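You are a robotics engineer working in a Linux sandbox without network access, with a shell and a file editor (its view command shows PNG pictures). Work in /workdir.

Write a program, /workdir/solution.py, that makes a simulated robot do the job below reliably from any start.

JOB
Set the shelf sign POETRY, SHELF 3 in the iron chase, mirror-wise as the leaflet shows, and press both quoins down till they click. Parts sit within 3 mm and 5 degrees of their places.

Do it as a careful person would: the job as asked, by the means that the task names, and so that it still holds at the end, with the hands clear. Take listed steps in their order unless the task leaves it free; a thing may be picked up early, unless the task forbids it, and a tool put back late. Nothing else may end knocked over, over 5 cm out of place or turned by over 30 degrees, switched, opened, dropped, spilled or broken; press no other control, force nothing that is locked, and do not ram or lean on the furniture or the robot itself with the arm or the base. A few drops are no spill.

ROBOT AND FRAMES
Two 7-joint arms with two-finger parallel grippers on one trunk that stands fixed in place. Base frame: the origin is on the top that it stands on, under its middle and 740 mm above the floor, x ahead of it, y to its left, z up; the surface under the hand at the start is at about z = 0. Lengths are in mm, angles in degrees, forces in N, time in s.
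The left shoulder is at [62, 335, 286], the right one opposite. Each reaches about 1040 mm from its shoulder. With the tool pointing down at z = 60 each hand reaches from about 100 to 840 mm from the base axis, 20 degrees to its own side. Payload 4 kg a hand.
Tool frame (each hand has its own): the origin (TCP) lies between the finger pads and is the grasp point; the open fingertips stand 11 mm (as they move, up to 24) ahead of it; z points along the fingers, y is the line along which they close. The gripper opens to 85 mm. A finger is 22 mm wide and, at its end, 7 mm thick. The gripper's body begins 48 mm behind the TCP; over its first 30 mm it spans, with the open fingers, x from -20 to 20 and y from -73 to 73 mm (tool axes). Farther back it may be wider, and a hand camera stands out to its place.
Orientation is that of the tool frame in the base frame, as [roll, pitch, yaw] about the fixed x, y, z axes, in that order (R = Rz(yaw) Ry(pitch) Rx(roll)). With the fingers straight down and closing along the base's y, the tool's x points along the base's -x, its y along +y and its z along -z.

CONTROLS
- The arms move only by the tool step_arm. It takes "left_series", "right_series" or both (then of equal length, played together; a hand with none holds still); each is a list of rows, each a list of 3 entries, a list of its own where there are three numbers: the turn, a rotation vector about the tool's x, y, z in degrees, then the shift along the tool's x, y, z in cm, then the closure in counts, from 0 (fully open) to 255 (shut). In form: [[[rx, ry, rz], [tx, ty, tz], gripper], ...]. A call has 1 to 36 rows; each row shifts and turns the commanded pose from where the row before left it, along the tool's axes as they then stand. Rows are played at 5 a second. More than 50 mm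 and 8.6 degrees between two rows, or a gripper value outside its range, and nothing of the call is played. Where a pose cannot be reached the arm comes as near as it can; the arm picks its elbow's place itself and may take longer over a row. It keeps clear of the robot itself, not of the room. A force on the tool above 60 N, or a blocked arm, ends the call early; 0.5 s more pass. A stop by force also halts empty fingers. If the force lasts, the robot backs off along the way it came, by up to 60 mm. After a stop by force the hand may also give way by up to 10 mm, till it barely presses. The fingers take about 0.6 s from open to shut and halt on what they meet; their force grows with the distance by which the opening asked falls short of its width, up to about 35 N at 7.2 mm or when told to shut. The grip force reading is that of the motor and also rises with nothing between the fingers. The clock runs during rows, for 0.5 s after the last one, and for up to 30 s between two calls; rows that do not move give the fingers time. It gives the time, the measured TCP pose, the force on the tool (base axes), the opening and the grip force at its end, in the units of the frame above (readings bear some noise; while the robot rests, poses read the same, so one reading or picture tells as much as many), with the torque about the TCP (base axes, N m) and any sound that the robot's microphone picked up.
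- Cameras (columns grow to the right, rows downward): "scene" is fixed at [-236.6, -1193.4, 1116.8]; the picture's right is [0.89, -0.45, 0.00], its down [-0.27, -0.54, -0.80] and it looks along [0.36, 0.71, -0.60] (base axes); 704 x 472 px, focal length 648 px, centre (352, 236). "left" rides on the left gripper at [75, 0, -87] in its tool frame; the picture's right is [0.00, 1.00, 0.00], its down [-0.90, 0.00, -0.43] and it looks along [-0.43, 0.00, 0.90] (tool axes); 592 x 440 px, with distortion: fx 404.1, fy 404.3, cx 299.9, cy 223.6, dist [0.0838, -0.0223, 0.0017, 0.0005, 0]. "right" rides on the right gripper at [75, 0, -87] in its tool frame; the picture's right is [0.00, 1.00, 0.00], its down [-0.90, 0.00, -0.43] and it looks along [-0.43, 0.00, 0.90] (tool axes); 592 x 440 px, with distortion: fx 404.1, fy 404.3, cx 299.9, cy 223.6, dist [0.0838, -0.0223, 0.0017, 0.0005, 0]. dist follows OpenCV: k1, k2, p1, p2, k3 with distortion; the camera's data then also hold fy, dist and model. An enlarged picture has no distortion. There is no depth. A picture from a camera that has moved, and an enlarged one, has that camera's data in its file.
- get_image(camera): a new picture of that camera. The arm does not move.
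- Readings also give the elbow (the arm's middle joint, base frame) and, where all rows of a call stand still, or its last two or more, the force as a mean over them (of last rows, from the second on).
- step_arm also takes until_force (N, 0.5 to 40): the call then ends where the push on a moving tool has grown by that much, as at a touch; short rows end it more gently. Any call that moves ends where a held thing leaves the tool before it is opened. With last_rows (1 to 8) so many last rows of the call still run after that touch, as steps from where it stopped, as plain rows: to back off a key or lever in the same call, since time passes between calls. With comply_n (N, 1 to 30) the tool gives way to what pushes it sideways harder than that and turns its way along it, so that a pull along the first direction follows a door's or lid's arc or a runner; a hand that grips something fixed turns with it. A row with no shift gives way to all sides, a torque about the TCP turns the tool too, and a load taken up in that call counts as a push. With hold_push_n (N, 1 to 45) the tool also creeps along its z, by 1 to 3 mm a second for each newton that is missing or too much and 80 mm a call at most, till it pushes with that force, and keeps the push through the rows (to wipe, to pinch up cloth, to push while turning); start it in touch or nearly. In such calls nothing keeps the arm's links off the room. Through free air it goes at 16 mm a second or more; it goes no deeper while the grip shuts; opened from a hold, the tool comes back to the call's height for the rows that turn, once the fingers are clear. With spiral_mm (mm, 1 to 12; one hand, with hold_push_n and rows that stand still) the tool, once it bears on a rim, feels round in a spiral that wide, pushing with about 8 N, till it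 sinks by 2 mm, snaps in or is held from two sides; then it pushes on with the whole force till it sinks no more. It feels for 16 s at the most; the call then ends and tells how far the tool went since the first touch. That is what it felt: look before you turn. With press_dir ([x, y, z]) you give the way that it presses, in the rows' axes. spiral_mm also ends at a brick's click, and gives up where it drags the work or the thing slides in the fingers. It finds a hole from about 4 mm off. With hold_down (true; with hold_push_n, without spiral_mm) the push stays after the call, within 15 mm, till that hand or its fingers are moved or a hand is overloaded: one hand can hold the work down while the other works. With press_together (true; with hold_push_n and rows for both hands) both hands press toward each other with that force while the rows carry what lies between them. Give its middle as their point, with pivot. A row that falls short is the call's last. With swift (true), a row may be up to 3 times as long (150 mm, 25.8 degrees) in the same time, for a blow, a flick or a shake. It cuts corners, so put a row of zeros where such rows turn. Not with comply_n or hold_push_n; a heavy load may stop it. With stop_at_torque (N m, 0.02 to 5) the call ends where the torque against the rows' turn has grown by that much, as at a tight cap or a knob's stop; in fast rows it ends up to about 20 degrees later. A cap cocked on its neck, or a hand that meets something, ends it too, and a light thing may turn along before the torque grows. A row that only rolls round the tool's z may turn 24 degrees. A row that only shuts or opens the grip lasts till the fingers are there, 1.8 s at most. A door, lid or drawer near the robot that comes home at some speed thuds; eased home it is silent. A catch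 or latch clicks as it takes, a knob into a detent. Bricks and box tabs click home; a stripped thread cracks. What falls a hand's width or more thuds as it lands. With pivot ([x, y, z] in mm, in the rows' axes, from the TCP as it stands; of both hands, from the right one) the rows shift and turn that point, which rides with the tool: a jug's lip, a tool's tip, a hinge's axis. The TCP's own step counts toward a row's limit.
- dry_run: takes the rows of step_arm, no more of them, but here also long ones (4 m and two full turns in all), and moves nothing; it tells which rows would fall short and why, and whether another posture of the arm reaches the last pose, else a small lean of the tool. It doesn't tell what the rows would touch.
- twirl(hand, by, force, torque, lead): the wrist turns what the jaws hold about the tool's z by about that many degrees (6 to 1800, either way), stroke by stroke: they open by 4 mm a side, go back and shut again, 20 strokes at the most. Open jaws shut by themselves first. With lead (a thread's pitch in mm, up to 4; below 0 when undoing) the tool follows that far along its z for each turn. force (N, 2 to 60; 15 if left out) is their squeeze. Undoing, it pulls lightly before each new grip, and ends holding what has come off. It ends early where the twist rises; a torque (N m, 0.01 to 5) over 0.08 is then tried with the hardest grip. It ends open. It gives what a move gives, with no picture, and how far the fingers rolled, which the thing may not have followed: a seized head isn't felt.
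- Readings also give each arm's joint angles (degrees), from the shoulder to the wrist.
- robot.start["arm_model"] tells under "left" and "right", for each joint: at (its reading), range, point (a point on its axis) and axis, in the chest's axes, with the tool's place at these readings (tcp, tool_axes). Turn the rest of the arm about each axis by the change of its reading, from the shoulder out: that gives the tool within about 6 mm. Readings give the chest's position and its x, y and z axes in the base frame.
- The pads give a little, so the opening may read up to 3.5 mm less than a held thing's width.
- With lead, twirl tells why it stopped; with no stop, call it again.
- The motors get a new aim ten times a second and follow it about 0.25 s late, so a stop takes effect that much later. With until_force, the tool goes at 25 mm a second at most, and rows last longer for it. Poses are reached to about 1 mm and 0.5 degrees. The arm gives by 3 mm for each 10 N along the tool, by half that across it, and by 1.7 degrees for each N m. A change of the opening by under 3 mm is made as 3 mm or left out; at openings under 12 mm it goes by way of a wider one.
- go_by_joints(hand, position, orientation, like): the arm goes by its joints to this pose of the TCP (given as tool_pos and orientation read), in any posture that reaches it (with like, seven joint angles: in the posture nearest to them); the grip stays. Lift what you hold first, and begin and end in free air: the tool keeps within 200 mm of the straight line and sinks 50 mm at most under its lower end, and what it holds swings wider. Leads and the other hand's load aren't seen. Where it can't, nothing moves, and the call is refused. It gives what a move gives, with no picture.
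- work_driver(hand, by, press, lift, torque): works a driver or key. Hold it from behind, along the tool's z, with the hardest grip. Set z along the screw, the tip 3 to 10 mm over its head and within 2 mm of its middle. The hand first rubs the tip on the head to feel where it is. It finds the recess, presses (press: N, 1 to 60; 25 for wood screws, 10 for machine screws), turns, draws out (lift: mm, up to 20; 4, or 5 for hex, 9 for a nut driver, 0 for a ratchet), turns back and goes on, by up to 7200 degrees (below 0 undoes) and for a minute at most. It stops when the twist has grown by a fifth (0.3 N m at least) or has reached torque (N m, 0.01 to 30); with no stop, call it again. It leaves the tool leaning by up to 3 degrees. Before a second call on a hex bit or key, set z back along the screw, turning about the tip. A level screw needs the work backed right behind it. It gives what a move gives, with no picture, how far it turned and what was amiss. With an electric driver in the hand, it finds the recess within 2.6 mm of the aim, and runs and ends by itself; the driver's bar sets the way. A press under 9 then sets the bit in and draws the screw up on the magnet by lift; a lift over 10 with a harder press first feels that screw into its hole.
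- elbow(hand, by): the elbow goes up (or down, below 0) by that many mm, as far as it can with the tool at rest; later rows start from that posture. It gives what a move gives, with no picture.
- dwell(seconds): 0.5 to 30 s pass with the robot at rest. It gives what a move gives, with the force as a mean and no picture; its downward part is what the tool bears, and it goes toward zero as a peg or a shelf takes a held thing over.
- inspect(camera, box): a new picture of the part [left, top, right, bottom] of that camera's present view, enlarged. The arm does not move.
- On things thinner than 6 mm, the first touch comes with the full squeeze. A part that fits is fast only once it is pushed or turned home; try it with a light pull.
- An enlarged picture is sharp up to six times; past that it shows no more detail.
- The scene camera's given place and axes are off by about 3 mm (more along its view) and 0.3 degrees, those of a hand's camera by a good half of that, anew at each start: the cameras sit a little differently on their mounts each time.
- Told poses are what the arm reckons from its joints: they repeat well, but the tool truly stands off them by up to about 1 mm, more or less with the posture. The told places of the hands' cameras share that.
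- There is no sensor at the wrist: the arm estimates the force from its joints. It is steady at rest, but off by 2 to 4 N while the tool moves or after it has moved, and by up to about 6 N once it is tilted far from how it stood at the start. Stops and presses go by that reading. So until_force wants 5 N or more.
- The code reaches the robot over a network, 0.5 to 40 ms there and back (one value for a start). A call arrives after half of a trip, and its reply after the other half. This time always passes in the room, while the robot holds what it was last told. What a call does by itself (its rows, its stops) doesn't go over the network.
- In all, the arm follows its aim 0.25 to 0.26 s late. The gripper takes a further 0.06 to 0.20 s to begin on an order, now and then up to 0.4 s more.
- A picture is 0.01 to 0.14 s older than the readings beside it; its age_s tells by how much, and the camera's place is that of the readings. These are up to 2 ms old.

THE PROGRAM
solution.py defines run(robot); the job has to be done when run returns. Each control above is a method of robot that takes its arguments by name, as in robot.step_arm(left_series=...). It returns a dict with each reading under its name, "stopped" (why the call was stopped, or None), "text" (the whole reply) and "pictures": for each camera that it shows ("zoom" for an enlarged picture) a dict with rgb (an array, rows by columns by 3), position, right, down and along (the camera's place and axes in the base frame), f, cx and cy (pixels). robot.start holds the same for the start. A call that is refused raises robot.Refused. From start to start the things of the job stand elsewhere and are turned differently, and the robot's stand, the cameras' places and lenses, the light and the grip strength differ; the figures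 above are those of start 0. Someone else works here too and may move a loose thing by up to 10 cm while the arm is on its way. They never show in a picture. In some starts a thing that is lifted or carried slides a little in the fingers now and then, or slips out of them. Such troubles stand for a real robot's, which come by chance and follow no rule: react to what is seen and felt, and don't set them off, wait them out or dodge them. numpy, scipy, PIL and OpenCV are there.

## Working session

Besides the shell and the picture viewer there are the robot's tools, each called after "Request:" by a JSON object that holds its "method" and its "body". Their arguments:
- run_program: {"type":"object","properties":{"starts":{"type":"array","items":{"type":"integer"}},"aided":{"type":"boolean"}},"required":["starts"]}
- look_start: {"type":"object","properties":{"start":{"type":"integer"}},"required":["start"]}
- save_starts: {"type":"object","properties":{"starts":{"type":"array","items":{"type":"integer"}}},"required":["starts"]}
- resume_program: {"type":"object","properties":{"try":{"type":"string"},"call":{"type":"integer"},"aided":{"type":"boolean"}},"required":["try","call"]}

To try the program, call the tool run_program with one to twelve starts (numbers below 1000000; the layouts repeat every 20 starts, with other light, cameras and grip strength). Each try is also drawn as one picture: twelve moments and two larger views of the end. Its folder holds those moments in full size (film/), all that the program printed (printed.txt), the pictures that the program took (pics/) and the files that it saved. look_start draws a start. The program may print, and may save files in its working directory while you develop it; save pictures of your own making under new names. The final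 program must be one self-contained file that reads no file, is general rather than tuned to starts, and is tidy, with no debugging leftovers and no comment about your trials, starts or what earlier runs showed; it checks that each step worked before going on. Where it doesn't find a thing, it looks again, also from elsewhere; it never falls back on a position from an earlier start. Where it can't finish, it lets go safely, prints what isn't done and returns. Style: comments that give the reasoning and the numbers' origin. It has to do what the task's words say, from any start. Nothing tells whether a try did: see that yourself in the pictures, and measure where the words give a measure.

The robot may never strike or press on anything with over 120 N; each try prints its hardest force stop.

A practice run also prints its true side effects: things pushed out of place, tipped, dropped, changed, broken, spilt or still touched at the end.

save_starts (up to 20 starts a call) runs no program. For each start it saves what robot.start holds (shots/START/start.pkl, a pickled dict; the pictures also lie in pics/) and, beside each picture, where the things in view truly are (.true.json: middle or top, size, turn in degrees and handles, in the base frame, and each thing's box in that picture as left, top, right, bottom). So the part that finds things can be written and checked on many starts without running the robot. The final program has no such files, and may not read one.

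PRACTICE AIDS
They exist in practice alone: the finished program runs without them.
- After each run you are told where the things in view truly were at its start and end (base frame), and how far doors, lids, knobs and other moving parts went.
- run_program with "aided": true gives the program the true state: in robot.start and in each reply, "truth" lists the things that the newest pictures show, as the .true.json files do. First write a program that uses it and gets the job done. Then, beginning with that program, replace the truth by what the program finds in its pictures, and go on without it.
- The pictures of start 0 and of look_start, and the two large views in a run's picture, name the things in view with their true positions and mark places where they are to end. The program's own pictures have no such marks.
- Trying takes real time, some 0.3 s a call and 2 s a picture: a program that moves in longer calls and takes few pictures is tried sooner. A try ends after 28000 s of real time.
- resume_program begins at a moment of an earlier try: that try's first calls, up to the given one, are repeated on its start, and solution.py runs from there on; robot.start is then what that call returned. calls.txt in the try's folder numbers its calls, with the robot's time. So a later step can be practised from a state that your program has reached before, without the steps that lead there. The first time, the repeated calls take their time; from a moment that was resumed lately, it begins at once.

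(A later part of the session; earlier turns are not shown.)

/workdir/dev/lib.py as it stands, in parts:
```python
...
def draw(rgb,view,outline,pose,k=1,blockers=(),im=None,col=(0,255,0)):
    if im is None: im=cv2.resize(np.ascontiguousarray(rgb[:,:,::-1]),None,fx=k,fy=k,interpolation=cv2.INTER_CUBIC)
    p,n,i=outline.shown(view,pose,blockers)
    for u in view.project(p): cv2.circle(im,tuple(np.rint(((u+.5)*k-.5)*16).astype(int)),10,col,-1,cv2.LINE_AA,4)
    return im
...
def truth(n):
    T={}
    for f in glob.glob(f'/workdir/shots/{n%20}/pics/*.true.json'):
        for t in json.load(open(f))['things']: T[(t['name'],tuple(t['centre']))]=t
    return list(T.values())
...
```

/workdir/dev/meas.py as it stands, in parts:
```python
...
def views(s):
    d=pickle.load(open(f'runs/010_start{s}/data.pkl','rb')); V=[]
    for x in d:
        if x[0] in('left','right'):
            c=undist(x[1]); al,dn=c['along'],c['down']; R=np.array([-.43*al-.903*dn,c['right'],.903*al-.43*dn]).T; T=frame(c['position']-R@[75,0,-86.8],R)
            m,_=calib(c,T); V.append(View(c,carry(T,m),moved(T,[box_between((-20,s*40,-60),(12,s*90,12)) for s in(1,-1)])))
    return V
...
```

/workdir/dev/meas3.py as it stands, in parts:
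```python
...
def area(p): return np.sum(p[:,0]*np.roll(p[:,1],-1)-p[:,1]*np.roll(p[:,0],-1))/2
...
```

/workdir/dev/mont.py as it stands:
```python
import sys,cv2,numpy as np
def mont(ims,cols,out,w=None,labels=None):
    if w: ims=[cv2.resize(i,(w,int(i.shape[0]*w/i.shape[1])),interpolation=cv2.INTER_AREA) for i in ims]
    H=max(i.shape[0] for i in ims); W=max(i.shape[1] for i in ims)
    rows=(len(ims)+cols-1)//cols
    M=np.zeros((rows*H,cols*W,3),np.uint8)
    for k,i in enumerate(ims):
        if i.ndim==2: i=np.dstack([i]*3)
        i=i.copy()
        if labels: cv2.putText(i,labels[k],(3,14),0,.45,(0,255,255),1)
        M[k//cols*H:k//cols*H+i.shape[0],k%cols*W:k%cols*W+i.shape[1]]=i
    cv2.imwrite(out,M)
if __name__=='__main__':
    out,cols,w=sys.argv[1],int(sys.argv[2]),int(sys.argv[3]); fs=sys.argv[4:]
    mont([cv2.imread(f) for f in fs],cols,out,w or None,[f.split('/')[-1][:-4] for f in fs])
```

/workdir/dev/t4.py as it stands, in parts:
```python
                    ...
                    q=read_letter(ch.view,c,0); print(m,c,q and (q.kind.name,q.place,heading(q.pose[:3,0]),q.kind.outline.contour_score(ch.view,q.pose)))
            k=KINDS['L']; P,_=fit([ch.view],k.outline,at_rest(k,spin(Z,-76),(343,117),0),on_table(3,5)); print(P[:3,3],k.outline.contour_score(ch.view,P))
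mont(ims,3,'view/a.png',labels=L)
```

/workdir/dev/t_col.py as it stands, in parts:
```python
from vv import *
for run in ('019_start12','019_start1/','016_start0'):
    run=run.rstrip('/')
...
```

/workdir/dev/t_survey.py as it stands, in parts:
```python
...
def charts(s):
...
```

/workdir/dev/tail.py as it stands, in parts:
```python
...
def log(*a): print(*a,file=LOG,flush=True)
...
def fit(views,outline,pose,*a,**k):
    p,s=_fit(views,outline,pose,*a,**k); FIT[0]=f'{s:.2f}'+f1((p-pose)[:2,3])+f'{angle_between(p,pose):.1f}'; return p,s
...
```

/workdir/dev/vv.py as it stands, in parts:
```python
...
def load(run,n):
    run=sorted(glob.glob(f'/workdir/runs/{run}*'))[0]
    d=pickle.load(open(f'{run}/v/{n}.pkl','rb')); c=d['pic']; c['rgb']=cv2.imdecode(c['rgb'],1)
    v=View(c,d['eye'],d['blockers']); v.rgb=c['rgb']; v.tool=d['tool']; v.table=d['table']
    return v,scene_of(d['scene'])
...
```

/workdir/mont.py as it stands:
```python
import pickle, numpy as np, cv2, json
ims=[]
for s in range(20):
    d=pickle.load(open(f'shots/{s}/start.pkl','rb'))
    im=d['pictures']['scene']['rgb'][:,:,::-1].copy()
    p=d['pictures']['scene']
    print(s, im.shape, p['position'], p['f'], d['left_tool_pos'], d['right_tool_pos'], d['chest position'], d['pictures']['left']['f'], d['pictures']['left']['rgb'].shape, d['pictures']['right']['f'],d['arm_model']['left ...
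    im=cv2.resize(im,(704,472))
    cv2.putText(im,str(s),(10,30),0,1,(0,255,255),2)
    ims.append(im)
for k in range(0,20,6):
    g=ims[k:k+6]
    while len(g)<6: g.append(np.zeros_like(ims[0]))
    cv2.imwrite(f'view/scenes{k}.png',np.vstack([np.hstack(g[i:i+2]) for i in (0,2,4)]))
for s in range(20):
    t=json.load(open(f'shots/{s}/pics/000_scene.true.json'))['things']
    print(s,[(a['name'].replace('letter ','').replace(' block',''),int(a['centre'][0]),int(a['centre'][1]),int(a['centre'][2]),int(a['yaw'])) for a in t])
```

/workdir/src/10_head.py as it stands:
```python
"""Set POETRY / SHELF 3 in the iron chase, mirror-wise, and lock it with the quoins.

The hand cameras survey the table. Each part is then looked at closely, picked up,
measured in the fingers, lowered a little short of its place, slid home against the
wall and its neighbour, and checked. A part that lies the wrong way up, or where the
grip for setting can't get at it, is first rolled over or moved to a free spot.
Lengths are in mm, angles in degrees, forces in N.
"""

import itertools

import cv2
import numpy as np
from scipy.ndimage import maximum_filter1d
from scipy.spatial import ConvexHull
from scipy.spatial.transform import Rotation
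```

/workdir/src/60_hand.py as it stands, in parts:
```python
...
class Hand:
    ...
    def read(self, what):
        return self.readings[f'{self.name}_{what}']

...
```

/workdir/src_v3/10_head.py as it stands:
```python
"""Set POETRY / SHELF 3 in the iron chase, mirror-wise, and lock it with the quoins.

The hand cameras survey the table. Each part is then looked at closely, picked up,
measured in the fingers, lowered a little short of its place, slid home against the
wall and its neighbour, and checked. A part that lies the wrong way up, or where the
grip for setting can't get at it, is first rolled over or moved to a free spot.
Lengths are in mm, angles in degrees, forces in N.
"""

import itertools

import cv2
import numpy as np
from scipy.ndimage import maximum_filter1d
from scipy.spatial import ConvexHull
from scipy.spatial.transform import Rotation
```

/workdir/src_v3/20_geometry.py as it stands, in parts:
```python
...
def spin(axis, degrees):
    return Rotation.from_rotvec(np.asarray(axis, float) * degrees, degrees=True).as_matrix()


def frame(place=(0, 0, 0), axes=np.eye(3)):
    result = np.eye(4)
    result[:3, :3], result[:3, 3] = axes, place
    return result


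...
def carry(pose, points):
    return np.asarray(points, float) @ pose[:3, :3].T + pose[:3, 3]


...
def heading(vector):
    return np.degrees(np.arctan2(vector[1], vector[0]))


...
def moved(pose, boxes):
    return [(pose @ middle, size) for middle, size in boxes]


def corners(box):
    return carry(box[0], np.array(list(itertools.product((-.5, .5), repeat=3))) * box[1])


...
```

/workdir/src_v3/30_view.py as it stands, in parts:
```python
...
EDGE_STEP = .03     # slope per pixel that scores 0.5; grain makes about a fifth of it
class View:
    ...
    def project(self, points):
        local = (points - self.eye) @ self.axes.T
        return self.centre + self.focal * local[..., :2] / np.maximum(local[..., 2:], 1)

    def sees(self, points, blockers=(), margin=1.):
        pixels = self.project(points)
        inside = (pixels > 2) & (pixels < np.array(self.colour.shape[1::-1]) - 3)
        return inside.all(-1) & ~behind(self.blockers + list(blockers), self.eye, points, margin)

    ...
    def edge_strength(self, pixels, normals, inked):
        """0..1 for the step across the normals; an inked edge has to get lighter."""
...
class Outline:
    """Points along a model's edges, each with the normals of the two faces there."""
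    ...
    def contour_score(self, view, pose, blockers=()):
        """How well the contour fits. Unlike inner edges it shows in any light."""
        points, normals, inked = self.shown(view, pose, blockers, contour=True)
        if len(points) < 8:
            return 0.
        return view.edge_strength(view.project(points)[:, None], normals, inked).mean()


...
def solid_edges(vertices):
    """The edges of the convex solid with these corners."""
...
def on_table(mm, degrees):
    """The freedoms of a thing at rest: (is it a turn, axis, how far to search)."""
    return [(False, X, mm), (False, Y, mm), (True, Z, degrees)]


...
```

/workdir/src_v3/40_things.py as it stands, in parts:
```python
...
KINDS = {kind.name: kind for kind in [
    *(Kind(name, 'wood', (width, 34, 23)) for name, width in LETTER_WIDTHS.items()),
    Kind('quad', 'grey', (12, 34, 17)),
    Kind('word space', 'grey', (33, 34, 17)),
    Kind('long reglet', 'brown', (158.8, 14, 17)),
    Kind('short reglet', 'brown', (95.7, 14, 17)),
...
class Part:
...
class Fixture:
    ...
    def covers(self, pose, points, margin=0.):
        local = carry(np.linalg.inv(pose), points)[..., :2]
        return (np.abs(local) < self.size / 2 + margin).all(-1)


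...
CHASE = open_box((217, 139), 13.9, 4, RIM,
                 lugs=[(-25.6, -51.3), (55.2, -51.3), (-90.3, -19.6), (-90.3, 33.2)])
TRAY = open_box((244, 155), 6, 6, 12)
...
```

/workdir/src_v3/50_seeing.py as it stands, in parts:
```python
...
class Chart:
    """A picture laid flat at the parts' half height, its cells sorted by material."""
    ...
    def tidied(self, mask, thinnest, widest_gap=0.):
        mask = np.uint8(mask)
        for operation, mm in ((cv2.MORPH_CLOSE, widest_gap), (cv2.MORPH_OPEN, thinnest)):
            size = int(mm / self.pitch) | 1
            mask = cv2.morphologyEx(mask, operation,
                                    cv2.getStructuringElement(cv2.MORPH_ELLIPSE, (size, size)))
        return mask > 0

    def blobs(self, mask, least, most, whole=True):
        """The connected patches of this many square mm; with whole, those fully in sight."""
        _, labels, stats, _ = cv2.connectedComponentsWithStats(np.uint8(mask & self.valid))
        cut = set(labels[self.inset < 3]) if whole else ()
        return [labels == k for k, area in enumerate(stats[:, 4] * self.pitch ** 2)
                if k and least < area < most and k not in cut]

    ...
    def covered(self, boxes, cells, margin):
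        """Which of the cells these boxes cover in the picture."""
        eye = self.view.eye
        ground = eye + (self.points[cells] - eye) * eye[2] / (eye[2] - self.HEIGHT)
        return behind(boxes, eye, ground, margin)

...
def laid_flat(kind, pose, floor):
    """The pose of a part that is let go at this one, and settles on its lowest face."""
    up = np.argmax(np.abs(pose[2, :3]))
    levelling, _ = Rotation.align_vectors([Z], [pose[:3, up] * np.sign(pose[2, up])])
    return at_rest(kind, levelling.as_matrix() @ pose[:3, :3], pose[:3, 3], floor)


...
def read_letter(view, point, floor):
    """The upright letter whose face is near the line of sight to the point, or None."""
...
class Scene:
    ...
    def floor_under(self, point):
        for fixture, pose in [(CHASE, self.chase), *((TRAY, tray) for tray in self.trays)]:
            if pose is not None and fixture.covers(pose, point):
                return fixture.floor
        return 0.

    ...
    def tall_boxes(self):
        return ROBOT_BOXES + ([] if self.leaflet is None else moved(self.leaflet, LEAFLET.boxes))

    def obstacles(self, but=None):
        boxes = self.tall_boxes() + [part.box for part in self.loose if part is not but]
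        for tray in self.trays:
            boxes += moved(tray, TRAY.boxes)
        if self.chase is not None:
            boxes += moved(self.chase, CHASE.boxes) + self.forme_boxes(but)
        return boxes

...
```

View /workdir/view/a.png

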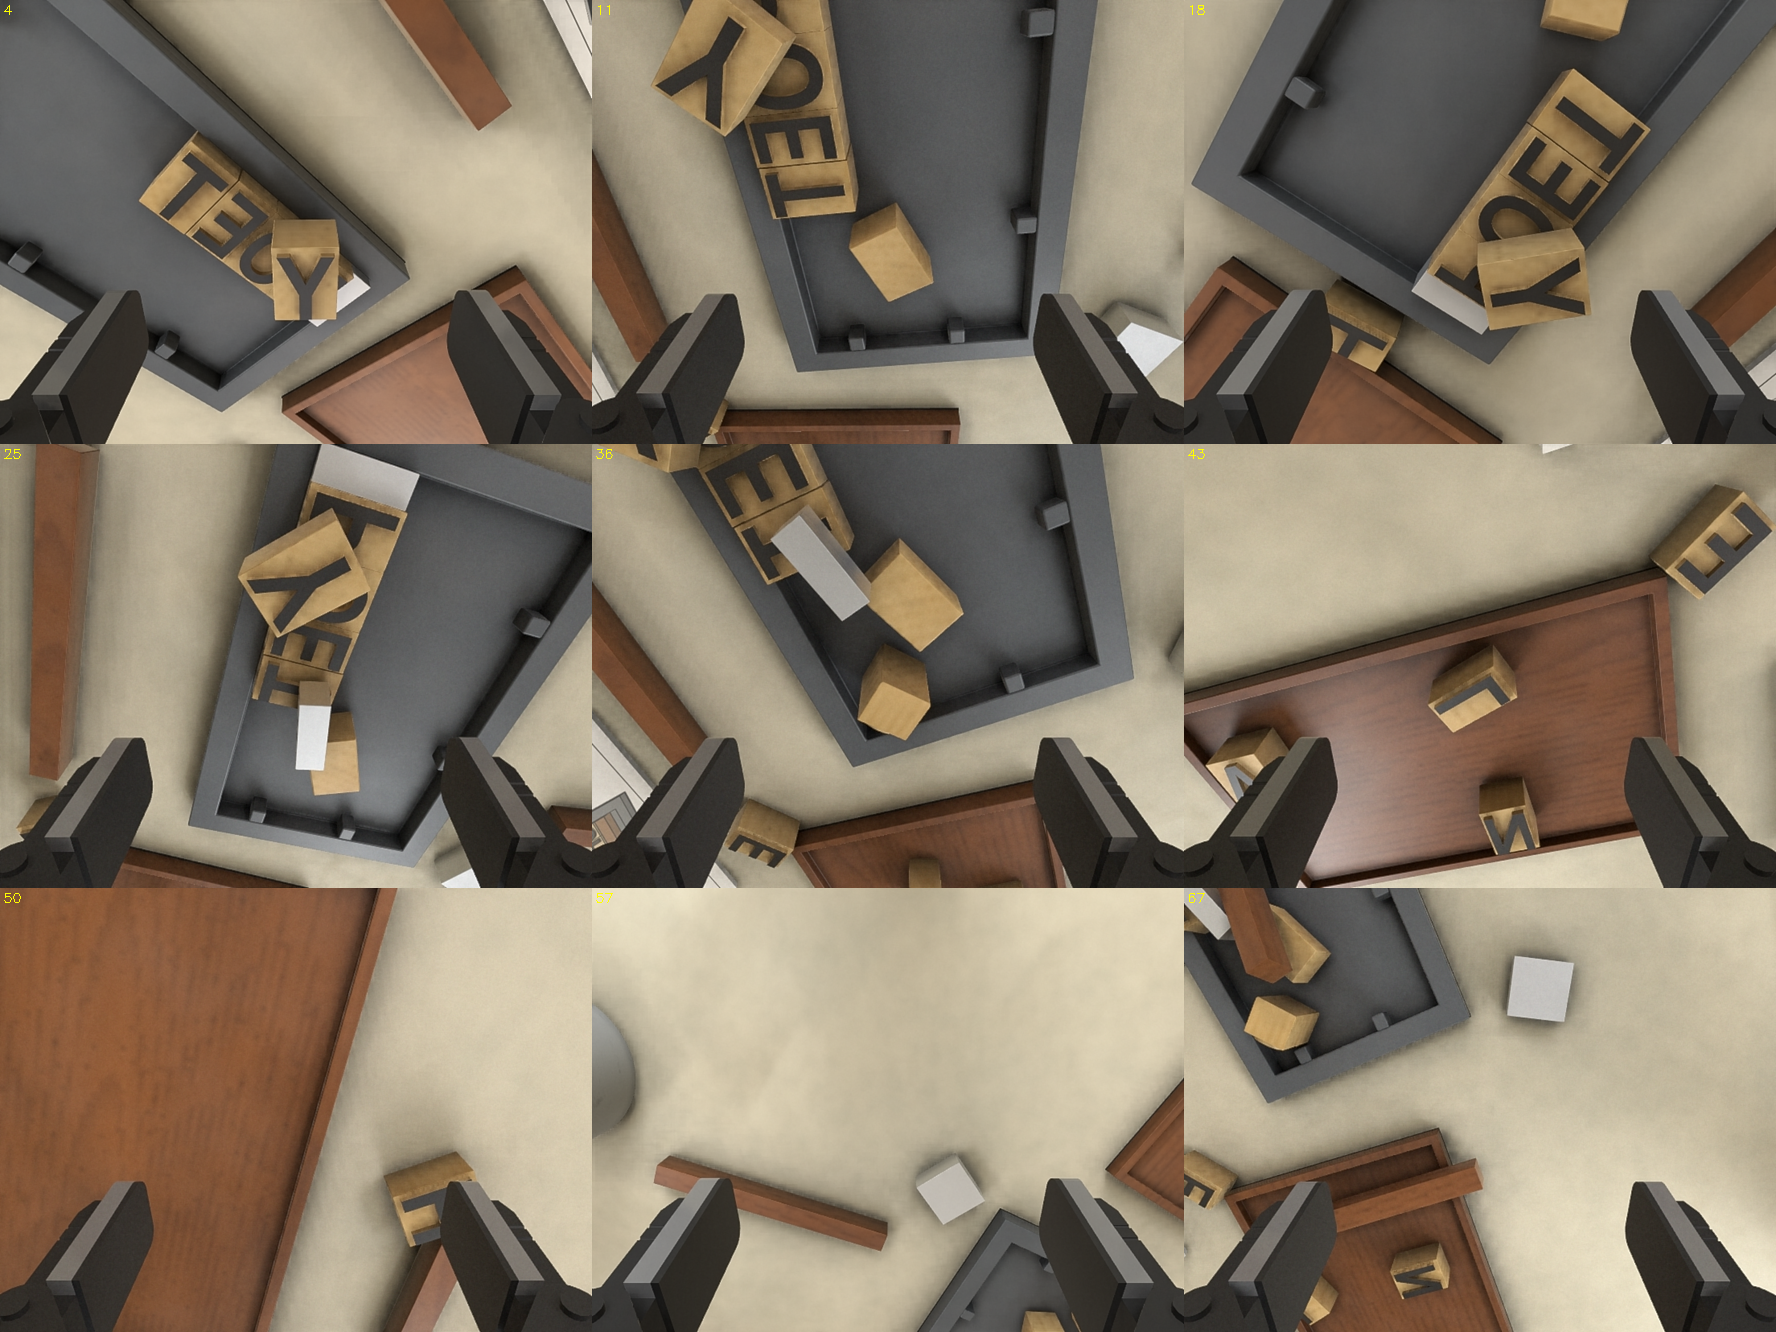

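```bash
cd /workdir; cat > src/55_hunt.py <<'E'


# ---------------------------------------------------------------------------
# Finding a part that has fallen. It may lie on any face, aslant, or on top of other
# things, so its whole pose is searched for, in views from several sides.
# ---------------------------------------------------------------------------

def box_faces(size, count=4):
    """Points spread over a box's faces, and their normals, as long as their share of area."""
    steps = (np.arange(count) + .5) / count - .5
    points, normals = [], []
    for axis, side, a, b in itertools.product(range(3), (-1, 1), steps, steps):
        points.append(np.roll((side / 2, a, b), axis) * size)
        normals.append(np.eye(3)[axis] * side * size.prod() / size[axis] / count ** 2)
    return np.array(points), np.array(normals)


class Hunt:
    DIRECTIONS = 8      # edges are sorted by direction, so that clutter across them doesn't count

    def __init__(self, scene, kind, views, middle):
        """The views are (view, the table's colour in it)."""
        self.kind, self.reach = kind, 110 + kind.size.max() / 2
        self.charts = [Chart(view, table, middle, self.reach, 1.) for view, table in views]
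        self.grid = self.charts[0].points
        self.heights = np.zeros(self.grid.shape[:2], np.float32)
        for box in sorted(scene.obstacles(), key=lambda box: corners(box)[:, 2].max()):
            hull = cv2.convexHull(np.int32(np.rint((corners(box) - self.grid[0, 0])[:, :2])))
            cv2.fillConvexPoly(self.heights, hull, corners(box)[:, 2].max())
        # The known things' places are unsure by a mm; that mustn't lift a part onto them.
        self.ground = cv2.erode(self.heights, np.ones((4, 4)))
        self.evidence = [self.weigh(scene, chart) for chart in self.charts]
        self.fronts = [self.front_in(chart.view) for chart in self.charts]
        self.edges = [self.edges_in(chart.view) for chart in self.charts]
        self.outline = Outline(solid_edges(corners((frame(), kind.size))), 12, least=4)

    def cells(self, points, eye=None):
        """The grid's cells under the points, or in line with them and the eye."""
        if eye is not None:
            points = eye + (points - eye) * (eye[2] - Chart.HEIGHT) / (eye[2] - points[..., 2:])
        index = np.clip(np.int32(points - self.grid[0, 0] + .5), 0, len(self.grid) - 1)
        return index[..., 1], index[..., 0]

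    def weigh(self, scene, chart):
        """1 where only the lost part explains the colour, -1 where it speaks against it."""
        material, masks = self.kind.material, chart.masks
        in_chase = CHASE.covers(scene.chase, chart.points, 4)
        dark = (masks['grey'] | masks['table']) & (chart.light < np.where(in_chase, -.25, -.7))
        weights = np.where(masks[material] & ~dark, 1., -1.)
        if material in ('wood', 'grey'):
            weights[dark] = -.2     # iron and shadow, but just as well ink or a shaded side
        alike = [part.box for part in scene.loose if part.kind.material == material]
        alike += moved(scene.chase, [part.box for part in scene.forme
                                     if part.kind.material == material])
        alike += scene.tall_boxes()
        if material == 'brown':
            alike += [box for tray in scene.trays for box in moved(tray, TRAY.boxes)]
        known = np.zeros_like(chart.valid)
        known[chart.valid] = chart.covered(alike, chart.valid, 2.5)
        weights[known & (weights > -1)] = 0
        # On set letters, it shows by hiding their ink.
        for part in scene.forme if material == 'wood' else ():
            for line in part.kind.glyph[:1] if part.kind.is_letter else ():
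                ink = np.zeros(weights.shape, np.uint8)
                cv2.fillPoly(ink, [np.stack(self.cells(carry(
                    scene.chase @ part.pose, np.insert(line, 2, part.kind.size[2] / 2, 1)),
                    chart.view.eye)[::-1], 1) for line in part.kind.glyph], 1)
                ink = cv2.erode(ink, np.ones((3, 3))) > 0
                weights[ink] = np.where(dark[ink], -2, 2)
        return cv2.GaussianBlur(weights * chart.valid, (0, 0), 1.5)

    def front_in(self, view):
        """For each cell, the height at which its line of sight meets a known thing."""
        front = np.zeros_like(self.heights)
        for z in range(3, 31, 3):
            ray = (self.grid - view.eye) * (view.eye[2] - z) / (view.eye[2] - Chart.HEIGHT)
            front[self.heights[self.cells(view.eye + ray)] >= z] = z
        return front

    def edges_in(self, view):
        """The edge strength across each direction, widened to 1.5 mm either way."""
        width = 2 * int(1.5 * view.focal / view.eye[2]) + 1
        steps = [np.linalg.norm(view.slopes[0] * np.cos(a) + view.slopes[1] * np.sin(a), axis=2)
                 for a in np.arange(self.DIRECTIONS) * np.pi / self.DIRECTIONS]
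        across = [np.maximum(step - np.roll(steps, self.DIRECTIONS // 2, 0)[k], 0)
                  for k, step in enumerate(steps)]
        return np.array([cv2.blur(cv2.dilate(step / (step + EDGE_STEP), np.ones((width, width))),
                                  (width, width)) for step in across])

    def sighting(self, near):
        """The middle of the most telling patch in the first view, or None."""
        chart, size = self.charts[0], np.sort(self.kind.size)
        patches = chart.blobs(chart.tidied(self.evidence[0] > .3, 5, 6), 60, 5 * size[1] * size[2],
                              whole=False)
        if not patches:
            return None
        return chart.points[max(patches, key=lambda patch: patch.sum() / (
            50 + np.linalg.norm((chart.points[patch].mean(0) - near)[:2])))].mean(0)

    def settle(self, axes, places):
        """The middles of parts that are turned so and lowered at these (x, y)."""
        points = np.vstack([self.outline.points, corners((frame(), self.kind.size))])
        places = np.insert(places, 2, 0, axis=1)
        points = points @ axes.transpose(0, 2, 1) + places[:, None]
        places[:, 2] = (self.ground[self.cells(points)] - points[..., 2]).max(1)
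        return places

    def likeness(self, axes, places):
        """How well each pose agrees with the colours and the edges of all views."""
        def placed(points):
            return points @ axes.transpose(0, 2, 1) + places[:, None]

        spots, areas = box_faces(self.kind.size)
        spots, points = placed(spots), placed(self.outline.points)
        ahead = placed(self.outline.points + self.outline.along)
        total = 0
        for chart, evidence, front, edges in zip(self.charts, self.evidence, self.fronts,
                                                 self.edges):
            view = chart.view
            sight = ((view.eye - places)[:, None] @ axes)[:, 0]
            sight /= np.linalg.norm(sight, axis=1, keepdims=True)
            cells = self.cells(spots, view.eye)
            shown = np.maximum(sight @ areas.T, 0) * (spots[..., 2] > front[cells] - 1)
            total += (evidence[cells] * shown).sum(1) / np.abs(areas).sum() * 4
            cells, pixels = self.cells(points, view.eye), view.project(points)
            shown = ((self.outline.faces @ sight.T).max(1).T > 0) & chart.valid[cells]
            shown &= points[..., 2] > front[cells] - 1
            along = view.project(ahead) - pixels
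            direction = np.arctan2(-along[..., 0], along[..., 1]) / np.pi * self.DIRECTIONS
            column, row = np.clip(np.int32(pixels + .5), 0, np.array(edges.shape[:0:-1]) - 1).T
            strength = edges[np.int32(np.rint(direction)) % self.DIRECTIONS, row.T, column.T]
            total += 2 * ((strength - .3) * shown).mean(1)
        return total / len(self.charts)

    def search(self, near, reach):
        """The likeliest pose of the part's box, from each face that it may lie on."""
        def poses(x, y, *angles, rest):
            axes = Rotation.from_euler('xyz', np.column_stack(angles), True).as_matrix() @ rest
            return axes, self.settle(axes, np.column_stack([x, y]))

        def misfit(values, rest):
            axes, places = poses(*values, rest=rest)
            # Of two poses that look alike, the lower one is the likelier to rest.
            return places[:, 2] / 300 - self.likeness(axes, places)

        results = []
        lean = np.degrees(np.arctan(30 / self.kind.size.max()))
        for rest in self.kind.rests[:3]:
            result = differential_evolution(
                misfit, [(near[0] - reach, near[0] + reach), (near[1] - reach, near[1] + reach),
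                         (-45, 45), (-lean, lean), (-10, 190)], args=(rest,), popsize=40,
                maxiter=70, tol=0, vectorized=True, updating='deferred', polish=False, seed=0)
            axes, places = poses(*result.x[:, None], rest=rest)
            results.append((-result.fun, frame(places[0], axes[0])))
        return results
E
sed -i 's/^from scipy.ndimage import maximum_filter1d/from scipy.ndimage import maximum_filter1d\nfrom scipy.optimize import differential_evolution/' src/10_head.py
cat > dev/t_hunt.py <<'E'
from vv import *
runs=sys.argv[1:]; ims=[]; labs=[]
for run in runs:
  run,_,sel=run.partition(':')
  for ci,c in enumerate(pickle.load(open(glob.glob(f'/workdir/runs/{run}*')[0]+'/cases.pkl','rb'))):
    if sel and str(ci) not in sel.split(','): continue
    t0=time.time(); vs=[load(run,n) for n in c['views']]; sc=vs[0][1]; vs=[v for v,_ in vs]; k=KINDS[c['kind']]; tr=np.array(c['truth']['centre'])
    sc.loose=[p for p in sc.loose if not(p.kind is k and np.linalg.norm(p.place-tr)<5)]
    h=Hunt(sc,k,[(vs[0],vs[0].table)],c['drop'][:3,3]); pt=h.sighting(c['drop'][:3,3])
    print(run,ci,k.name,'drop',c['drop'][:2,3]-tr[:2],'sight',None if pt is None else pt[:2]-tr[:2],c['truth']['yaw'],c['truth']['tilt'])
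    if pt is None: pt=c['drop'][:3,3]
    h=Hunt(sc,k,[(v,v.table) for v in vs],pt); t1=time.time()
    R=h.search(pt,20+k.size.max()/3)
    for s,P in R: print('    %.2f'%s,P[:3,3]-tr,P[2,:3])
    s,P=max(R,key=lambda r:r[0]); print('    t',round(t1-t0,1),round(time.time()-t1,1))
    for v in vs[1:4:2]:
        im=draw(v.rgb,v,Outline(solid_edges(corners((frame(),k.size))),2),P); u=np.clip(v.project(tr).astype(int),(140,110),(452,330)); ims.append(im[u[1]-110:u[1]+110,u[0]-140:u[0]+140].copy()); labs.append(f'{ci} {k.name}')
mont(ims,6,'/workdir/view/a.png',labels=labs)
E
cd dev; python3 t_hunt.py 020 021
```

```text
020 0 L drop [25.53 -7.68] sight [-1.8   1.06] -165.0 90
    1.37 [0.43 0.21 2.54] [-0.  0.  1.]
    1.04 [-0.27  0.1   9.82] [-0.66  0.75  0.  ]
    1.53 [0.2  0.53 0.9 ] [-1.    0.04  0.  ]
    t 1.6 2.7
020 1 word space drop [ 4.39 20.28] sight [-0.13  0.3 ] -1.0 0
    1.61 [-0.04  1.17  0.18] [0.   0.04 1.  ]
    1.21 [ 0.51  1.14 -0.81] [0.07 0.71 0.7 ]
    1.22 [ 0.37  1.13 -1.49] [-0.75 -0.03 -0.66]
    t 1.3 2.7
020 2 F drop [-54.68 -18.58] sight [0.2  0.53] -173.0 90
    1.33 [-0.96  0.76  1.5 ] [-0.  0.  1.]
    0.80 [-1.24  0.28  9.67] [0.01 0.96 0.29]
    1.44 [-0.3   0.45 -0.46] [-1. -0. -0.]
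    t 1.5 2.5
020 3 E drop [-32.04  23.01] sight [1.48 0.11] -120.0 90
    1.35 [1.03 0.77 1.58] [ 0.01 -0.    1.  ]
    0.98 [ 0.61  2.06 10.25] [0.   0.72 0.69]
    1.48 [1.27 0.78 0.28] [-1.   -0.    0.04]
    t 1.2 2.3
020 4 long reglet drop [-1.79 -7.85] sight [ 42.34 -21.79] -27.0 4
    0.75 [ 0.07  0.05 -0.05] [-0.06 -0.04  1.  ]
    0.70 [ 0.03  0.27 -0.68] [-0.07  0.99  0.08]
    0.05 [-30.1    1.49  42.01] [-0.7  -0.69  0.17]
    t 2.2 3.3
021 0 Y drop [-15.67 -20.13] sight [13.37  8.41] -39.0 0
    1.00 [-0.26 -0.38 -0.43] [0.07 0.06 1.  ]
    0.60 [-4.22 -4.29  5.35] [-0.04  1.   -0.03]
    0.92 [-0.37 -0.12  0.11] [-1.    0.04  0.05]
    t 1.3 2.4
021 1 R drop [-37.54  33.9 ] sight [ 1.92 -0.9 ] 29.0 180
    1.71 [-0.03  0.11  0.27] [ 0.03 -0.02  1.  ]
    1.15 [-0.74  1.43  8.4 ] [ 0.66  0.75 -0.  ]
    1.72 [-0.07 -0.05  0.3 ] [-1.    0.03  0.02]
    t 1.4 2.4
021 2 F drop [-3.84 -2.28] sight [0.39 0.16] 99.0 0
    1.21 [0.31 0.28 0.3 ] [-0.05 -0.02  1.  ]
    0.86 [0.9  0.69 8.28] [0.56 0.82 0.08]
    1.22 [ 0.53  0.59 -1.6 ] [-1.   -0.04 -0.01]
    t 1.3 2.4
021 3 quad drop [-9.03 13.33] sight [ 1.01 -0.7 ] -161.0 2
    1.03 [-0.26 -0.25  2.75] [-0.06  0.15  0.99]
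    0.85 [-0.46  0.51  4.3 ] [-0.04  0.71 -0.7 ]
    0.95 [-1.2  -0.39  2.54] [-1.    0.03  0.02]
    t 1.1 2.4
021 4 S drop [29.08 -7.45] sight [-2.72  0.54] 134.0 90
    1.11 [ 0.71 -1.99 -0.21] [0.06 0.31 0.95]
    1.42 [-1.24 -0.82  0.22] [-0.    1.   -0.02]
    1.09 [-0.26 -2.09  0.76] [-0.93 -0.36  0.11]
    t 1.4 2.3
021 5 L drop [28.78 10.86] sight [-1.12 -0.81] 18.0 0
    1.42 [ 0.12 -0.43 -0.46] [0. 0. 1.]
    0.75 [ 1.42 -1.26  6.83] [-0.66  0.75 -0.  ]
    1.34 [ 0.17 -0.65 -1.69] [-1.    0.03 -0.06]
    t 1.3 2.3
021 6 H drop [53.25 27.07] sight [0.23 2.49] 125.0 0
    1.14 [-0.8  -0.4  -0.37] [0. 0. 1.]
    0.72 [3.11 2.57 5.04] [-0.  1. -0.]
    1.03 [-0.42 -0.48  0.83] [-1. -0. -0.]
    t 1.2 2.3
021 7 long reglet drop [ 330.28 -347.82] sight [ 334.71 -417.14] -167.0 0
    0.01 [ 277.95 -395.38    7.75] [0.   0.42 0.91]
    0.01 [ 278.3  -393.98    6.59] [-0.    0.94  0.35]
    -0.07 [ 329.72 -365.75   52.21] [-0.71 -0.71 -0.01]
    t 1.5 3.0
021 8 long reglet drop [21.9  39.25] sight [-73.44  -4.6 ] -178.0 90
    0.59 [-1.05  0.06 -1.12] [0.02 0.   1.  ]
    0.65 [-0.57 -0.18 -0.08] [-0.04  0.99  0.11]
    0.16 [-27.22  14.93  44.63] [-0.7   0.7  -0.18]
    t 1.8 3.3
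```

View /workdir/view/a.png

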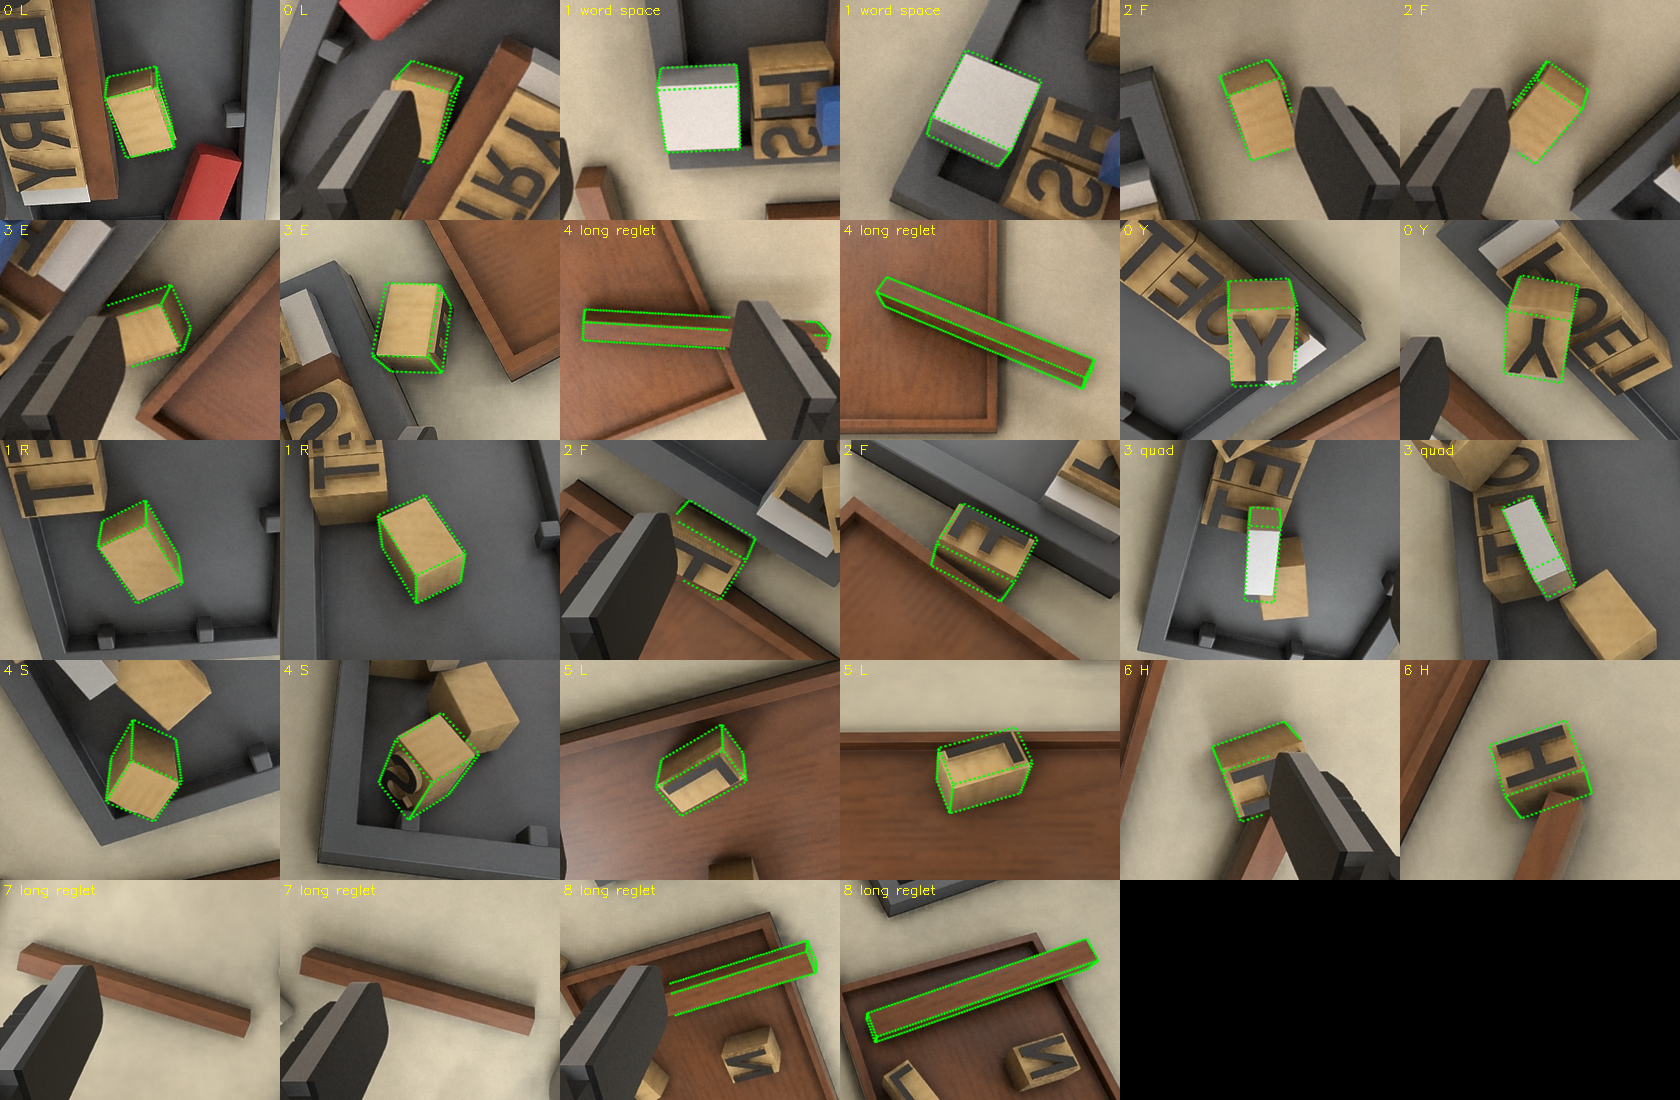

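```bash
cd /workdir; cat >> src/55_hunt.py <<'E'

    def printed_side(self, pose):
        """The letter's two poses whose face is on the side of this box that shows ink."""
        spots, areas = box_faces(self.kind.size, 8)
        points = carry(pose, spots * np.where(areas, 1, .85))
        inked, seen = np.zeros((2, len(points)))
        for chart, front in zip(self.charts, self.fronts):
            cells, sight = self.cells(points, chart.view.eye), chart.view.eye - pose[:3, 3]
            facing = np.sign(areas) @ (sight @ pose[:3, :3]) / np.linalg.norm(sight)
            shown = np.maximum(facing - .1, 0) * chart.valid[cells] * (points[:, 2] > front[cells])
            seen += shown
            inked += shown * ~(chart.masks['wood'] | chart.masks['brown'])[cells]
        # Ink covers a quarter of a face or more. A side that is out of sight counts as
        # half of that, so it wins where all the others are bare.
        sides = [(inked[side].sum() + .25) / (seen[side].sum() + 2) for side in
                 (areas @ spin(Y, turn)[:, 2] > 1e-6 for turn in range(0, 360, 90))]
        axes = spin(Y, 90 * np.argmax(sides))
        return [pose @ frame(axes=axes @ spin(Z, turn)) for turn in (0, 180)]

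    def refined(self, pose, blockers):
        views = [chart.view for chart in self.charts]
        lean = min(6, 300 / self.kind.size.max())
        for freedoms in 2 * (on_table(2.5, 4), [(False, Z, 2.5), (True, X, lean), (True, Y, lean)]):
            pose, score = fit(views, self.kind.outline, pose, freedoms, blockers, rounds=3)
        return score, pose

    def find(self, scene, near):
        """The part, if it is near this point."""
        results = self.search(near, 20 + self.kind.size.max() / 3)
        best, pose = max(results, key=lambda result: result[0])
        # Bare table scores about 0, a reglet in a tray of its own colour 0.6, others over 1.
        if best < .3:
            return None
        poses = (self.printed_side(pose) if self.kind.is_letter
                 else [pose for score, pose in results if score > best - .15])
        blockers = [(middle, size - 3) for middle, size in scene.obstacles()]
        score, pose = max((self.refined(pose, blockers) for pose in poses), key=lambda r: r[0])
        self.score = score
        flat = laid_flat(self.kind, pose, scene.floor_under(pose[:3, 3]))
        if np.abs(carry(flat, self.kind.vertices) - carry(pose, self.kind.vertices)).max() < 2.5:
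            pose = flat
        return Part(self.kind, pose)
E
python3 - <<'E'
s=open('/workdir/dev/t_hunt.py').read()
a=s.index("    R=h.search"); b=s.index("    for v in vs[1:4:2]")
s=s[:a]+'''    p=h.find(sc,pt)
    if p is None: print('   none'); continue
    P=p.pose; print('    %.2f'%h.score,P[:3,3]-tr,'up',P[:3,2],'hx %.0f'%heading(P[:3,0]),'cs',[round(float(k.outline.contour_score(v,P)),2) for v in vs],'t',round(t1-t0,1),round(time.time()-t1,1))
'''+s[b:].replace("Outline(solid_edges(corners((frame(),k.size))),2)","k.outline")
open('/workdir/dev/t_hunt.py','w').write(s)
E
cd dev; python3 t_hunt.py 020 021
```

```text
020 0 L drop [25.53 -7.68] sight [-1.8   1.06] -165.0 90
    0.78 [-0.91  0.18  0.15] up [-0.97 -0.23 -0.  ] hx -165 cs [0.82, 0.68, 0.66, 0.85, 0.76] t 1.7 3.5
020 1 word space drop [ 4.39 20.28] sight [-0.13  0.3 ] -1.0 0
    0.84 [ 0.1   0.55 -1.42] up [0.01 0.01 1.  ] hx -0 cs [0.85, 0.86, 0.85, 0.85, 0.82] t 1.4 3.2
020 2 F drop [-54.68 -18.58] sight [0.2  0.53] -173.0 90
    0.70 [ 0.53  0.51 -0.5 ] up [ 1.    0.08 -0.  ] hx -51 cs [0.8, 0.79, 0.72, 0.54, 0.69] t 1.7 3.5
020 3 E drop [-32.04  23.01] sight [1.48 0.11] -120.0 90
    0.70 [ 0.44 -0.68 -0.15] up [-0.51 -0.86 -0.  ] hx -0 cs [0.77, 0.68, 0.69, 0.67, 0.72] t 1.6 3.6
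020 4 long reglet drop [-1.79 -7.85] sight [ 42.34 -21.79] -27.0 4
    0.77 [-0.    0.54 -0.88] up [-0.09 -0.01  1.  ] hx 153 cs [0.79, 0.74, 0.77, 0.75, 0.76] t 2.7 4.4
021 0 Y drop [-15.67 -20.13] sight [13.37  8.41] -39.0 0
    0.75 [-0.54 -0.38 -0.01] up [ 0.03 -0.02  1.  ] hx -39 cs [0.82, 0.75, 0.79, 0.77, 0.7] t 1.5 3.3
021 1 R drop [-37.54  33.9 ] sight [ 1.92 -0.9 ] 29.0 180
    0.83 [-0.07  0.02 -0.5 ] up [-0.  0. -1.] hx 29 cs [0.9, 0.88, 0.87, 0.88, 0.91] t 1.5 3.2
021 2 F drop [-3.84 -2.28] sight [0.39 0.16] 99.0 0
    0.74 [-0.31  0.52 -0.5 ] up [-0. -0.  1.] hx 99 cs [0.8, 0.76, 0.81, 0.59, 0.69] t 1.4 3.3
021 3 quad drop [-9.03 13.33] sight [ 1.01 -0.7 ] -161.0 2
    0.84 [0.01 0.23 0.18] up [0.   0.02 1.  ] hx 19 cs [0.91, 0.82, 0.8, 0.85, 0.81] t 1.2 3.0
021 4 S drop [29.08 -7.45] sight [-2.72  0.54] 134.0 90
    0.76 [ 0.08 -0.34 -0.  ] up [ 0.71  0.7  -0.  ] hx 135 cs [0.83, 0.87, 0.66, 0.82, 0.83] t 1.6 3.2
021 5 L drop [28.78 10.86] sight [-1.12 -0.81] 18.0 0
    0.76 [ 0.26 -0.43 -0.5 ] up [-0. -0.  1.] hx 18 cs [0.85, 0.74, 0.72, 0.77, 0.81] t 1.7 3.3
021 6 H drop [53.25 27.07] sight [0.23 2.49] 125.0 0
    0.74 [-0.52 -0.68 -0.5 ] up [0. 0. 1.] hx 125 cs [0.74, 0.69, 0.67, 0.74, 0.79] t 1.6 3.3
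021 7 long reglet drop [ 330.28 -347.82] sight [ 334.71 -417.14] -167.0 0
   none
021 8 long reglet drop [21.9  39.25] sight [-73.44  -4.6 ] -178.0 90
    0.81 [-0.22 -0.11 -0.64] up [ 0.04 -1.    0.06] hx 2 cs [0.86, 0.79, 0.76, 0.84, 0.82] t 2.5 4.5
```

```bash
cd /workdir; cat > dev/t_fake.py <<'E'
from vv import *
import re
def stats(v,p):
    k=p.kind; pts,n,ink=k.outline.shown(v,p.pose,contour=True); s=v.edge_strength(v.project(pts)[:,None],n,ink)[:,0]
    return round(float(s[ink].mean()),2),round(float(s[~ink].mean()),2)
T=[];F=[]
for run in ('019_start12','019_start1','016_start0'):
    for m in re.finditer(r" exam v(\d+) ([A-Z3]) \(([-\d.]+) ([-\d.]+) ([-\d.]+)\)",open(f'/workdir/runs/{run}/log.txt').read()):
        v,sc=load(run,int(m[1])); pt=np.array([float(x) for x in m.groups()[2:]]); p=read_letter(v,pt,sc.floor_under(pt))
        if p: T.append(stats(v,p))
    _,sc=load(run,9)
    for n in range(1,9):
        v,_=load(run,n)
        for q in sc.loose:
            if q.kind.is_letter and v.sees(corners(q.box)).all() and np.abs((q.place-v.eye)[:2]).max()<.6*v.eye[2]:
                p=read_letter(v,q.place,sc.floor_under(q.place))
                if p and p.kind is q.kind: F.append(stats(v,p))
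print('close',len(T),np.percentile(T,(0,5,50),axis=0).T); print('far',len(F),np.percentile(F,(0,2,5,50),axis=0).T)
for n in (23,33,44,56):
    v,sc=load('018',n); p=read_letter(v,np.array([398,328,16.]),6); print(n,p and (p.kind.name,stats(v,p)))
for run in('020','021'):
  for c in pickle.load(open(glob.glob(f'/workdir/runs/{run}*')[0]+'/cases.pkl','rb')):
    if len(c['kind'])==1 and c['truth']['tilt']>5:
        o=[]
        for n in c['views']:
            v,sc=load(run,n); pt=np.array(c['truth']['centre']); p=read_letter(v,pt,sc.floor_under(pt)); o.append(p and (p.kind.name,stats(v,p)))
        print(c['kind'],o)
E
cd dev; python3 t_fake.py; python3 - <<'E'
from lib import *
print([t['yaw'] for s in range(20) for t in truth(s) if t['name']=='iron chase'])
E
```

```text
close 33 [[0.71 0.73 0.77]
 [0.77 0.78 0.81]]
far 132 [[0.52 0.63 0.65 0.75]
 [0.73 0.75 0.76 0.79]]
23 ('L', (0.45, 0.29))
33 ('L', (0.45, 0.32))
44 ('L', (0.45, 0.32))
56 ('L', (0.44, 0.32))
L [('T', (0.48, 0.35)), ('T', (0.42, 0.32)), ('T', (0.42, 0.42)), ('L', (0.45, 0.55)), ('L', (0.48, 0.43))]
F [('L', (0.49, 0.39)), None, ('T', (0.18, 0.5)), ('L', (0.35, 0.42)), ('T', (0.43, 0.4))]
E [('L', (0.49, 0.53)), ('L', (0.42, 0.48)), ('L', (0.51, 0.49)), ('L', (0.38, 0.32)), ('T', (0.27, 0.43))]
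R [('L', (0.46, 0.39)), ('L', (0.26, 0.31)), ('L', (0.31, 0.39)), ('L', (0.4, 0.35)), ('L', (0.39, 0.27))]
S [('P', (0.51, 0.58)), ('L', (0.37, 0.29)), None, None, ('L', (0.37, 0.3))]
[-90.0, -85.0, -95.0, -90.0, -90.0, -100.0, -88.0, -91.0, -88.0, -85.0, 85.0, -88.0, -90.0, -89.0, -91.0, -86.0, -90.0, -90.0, -93.0, -87.0]
```

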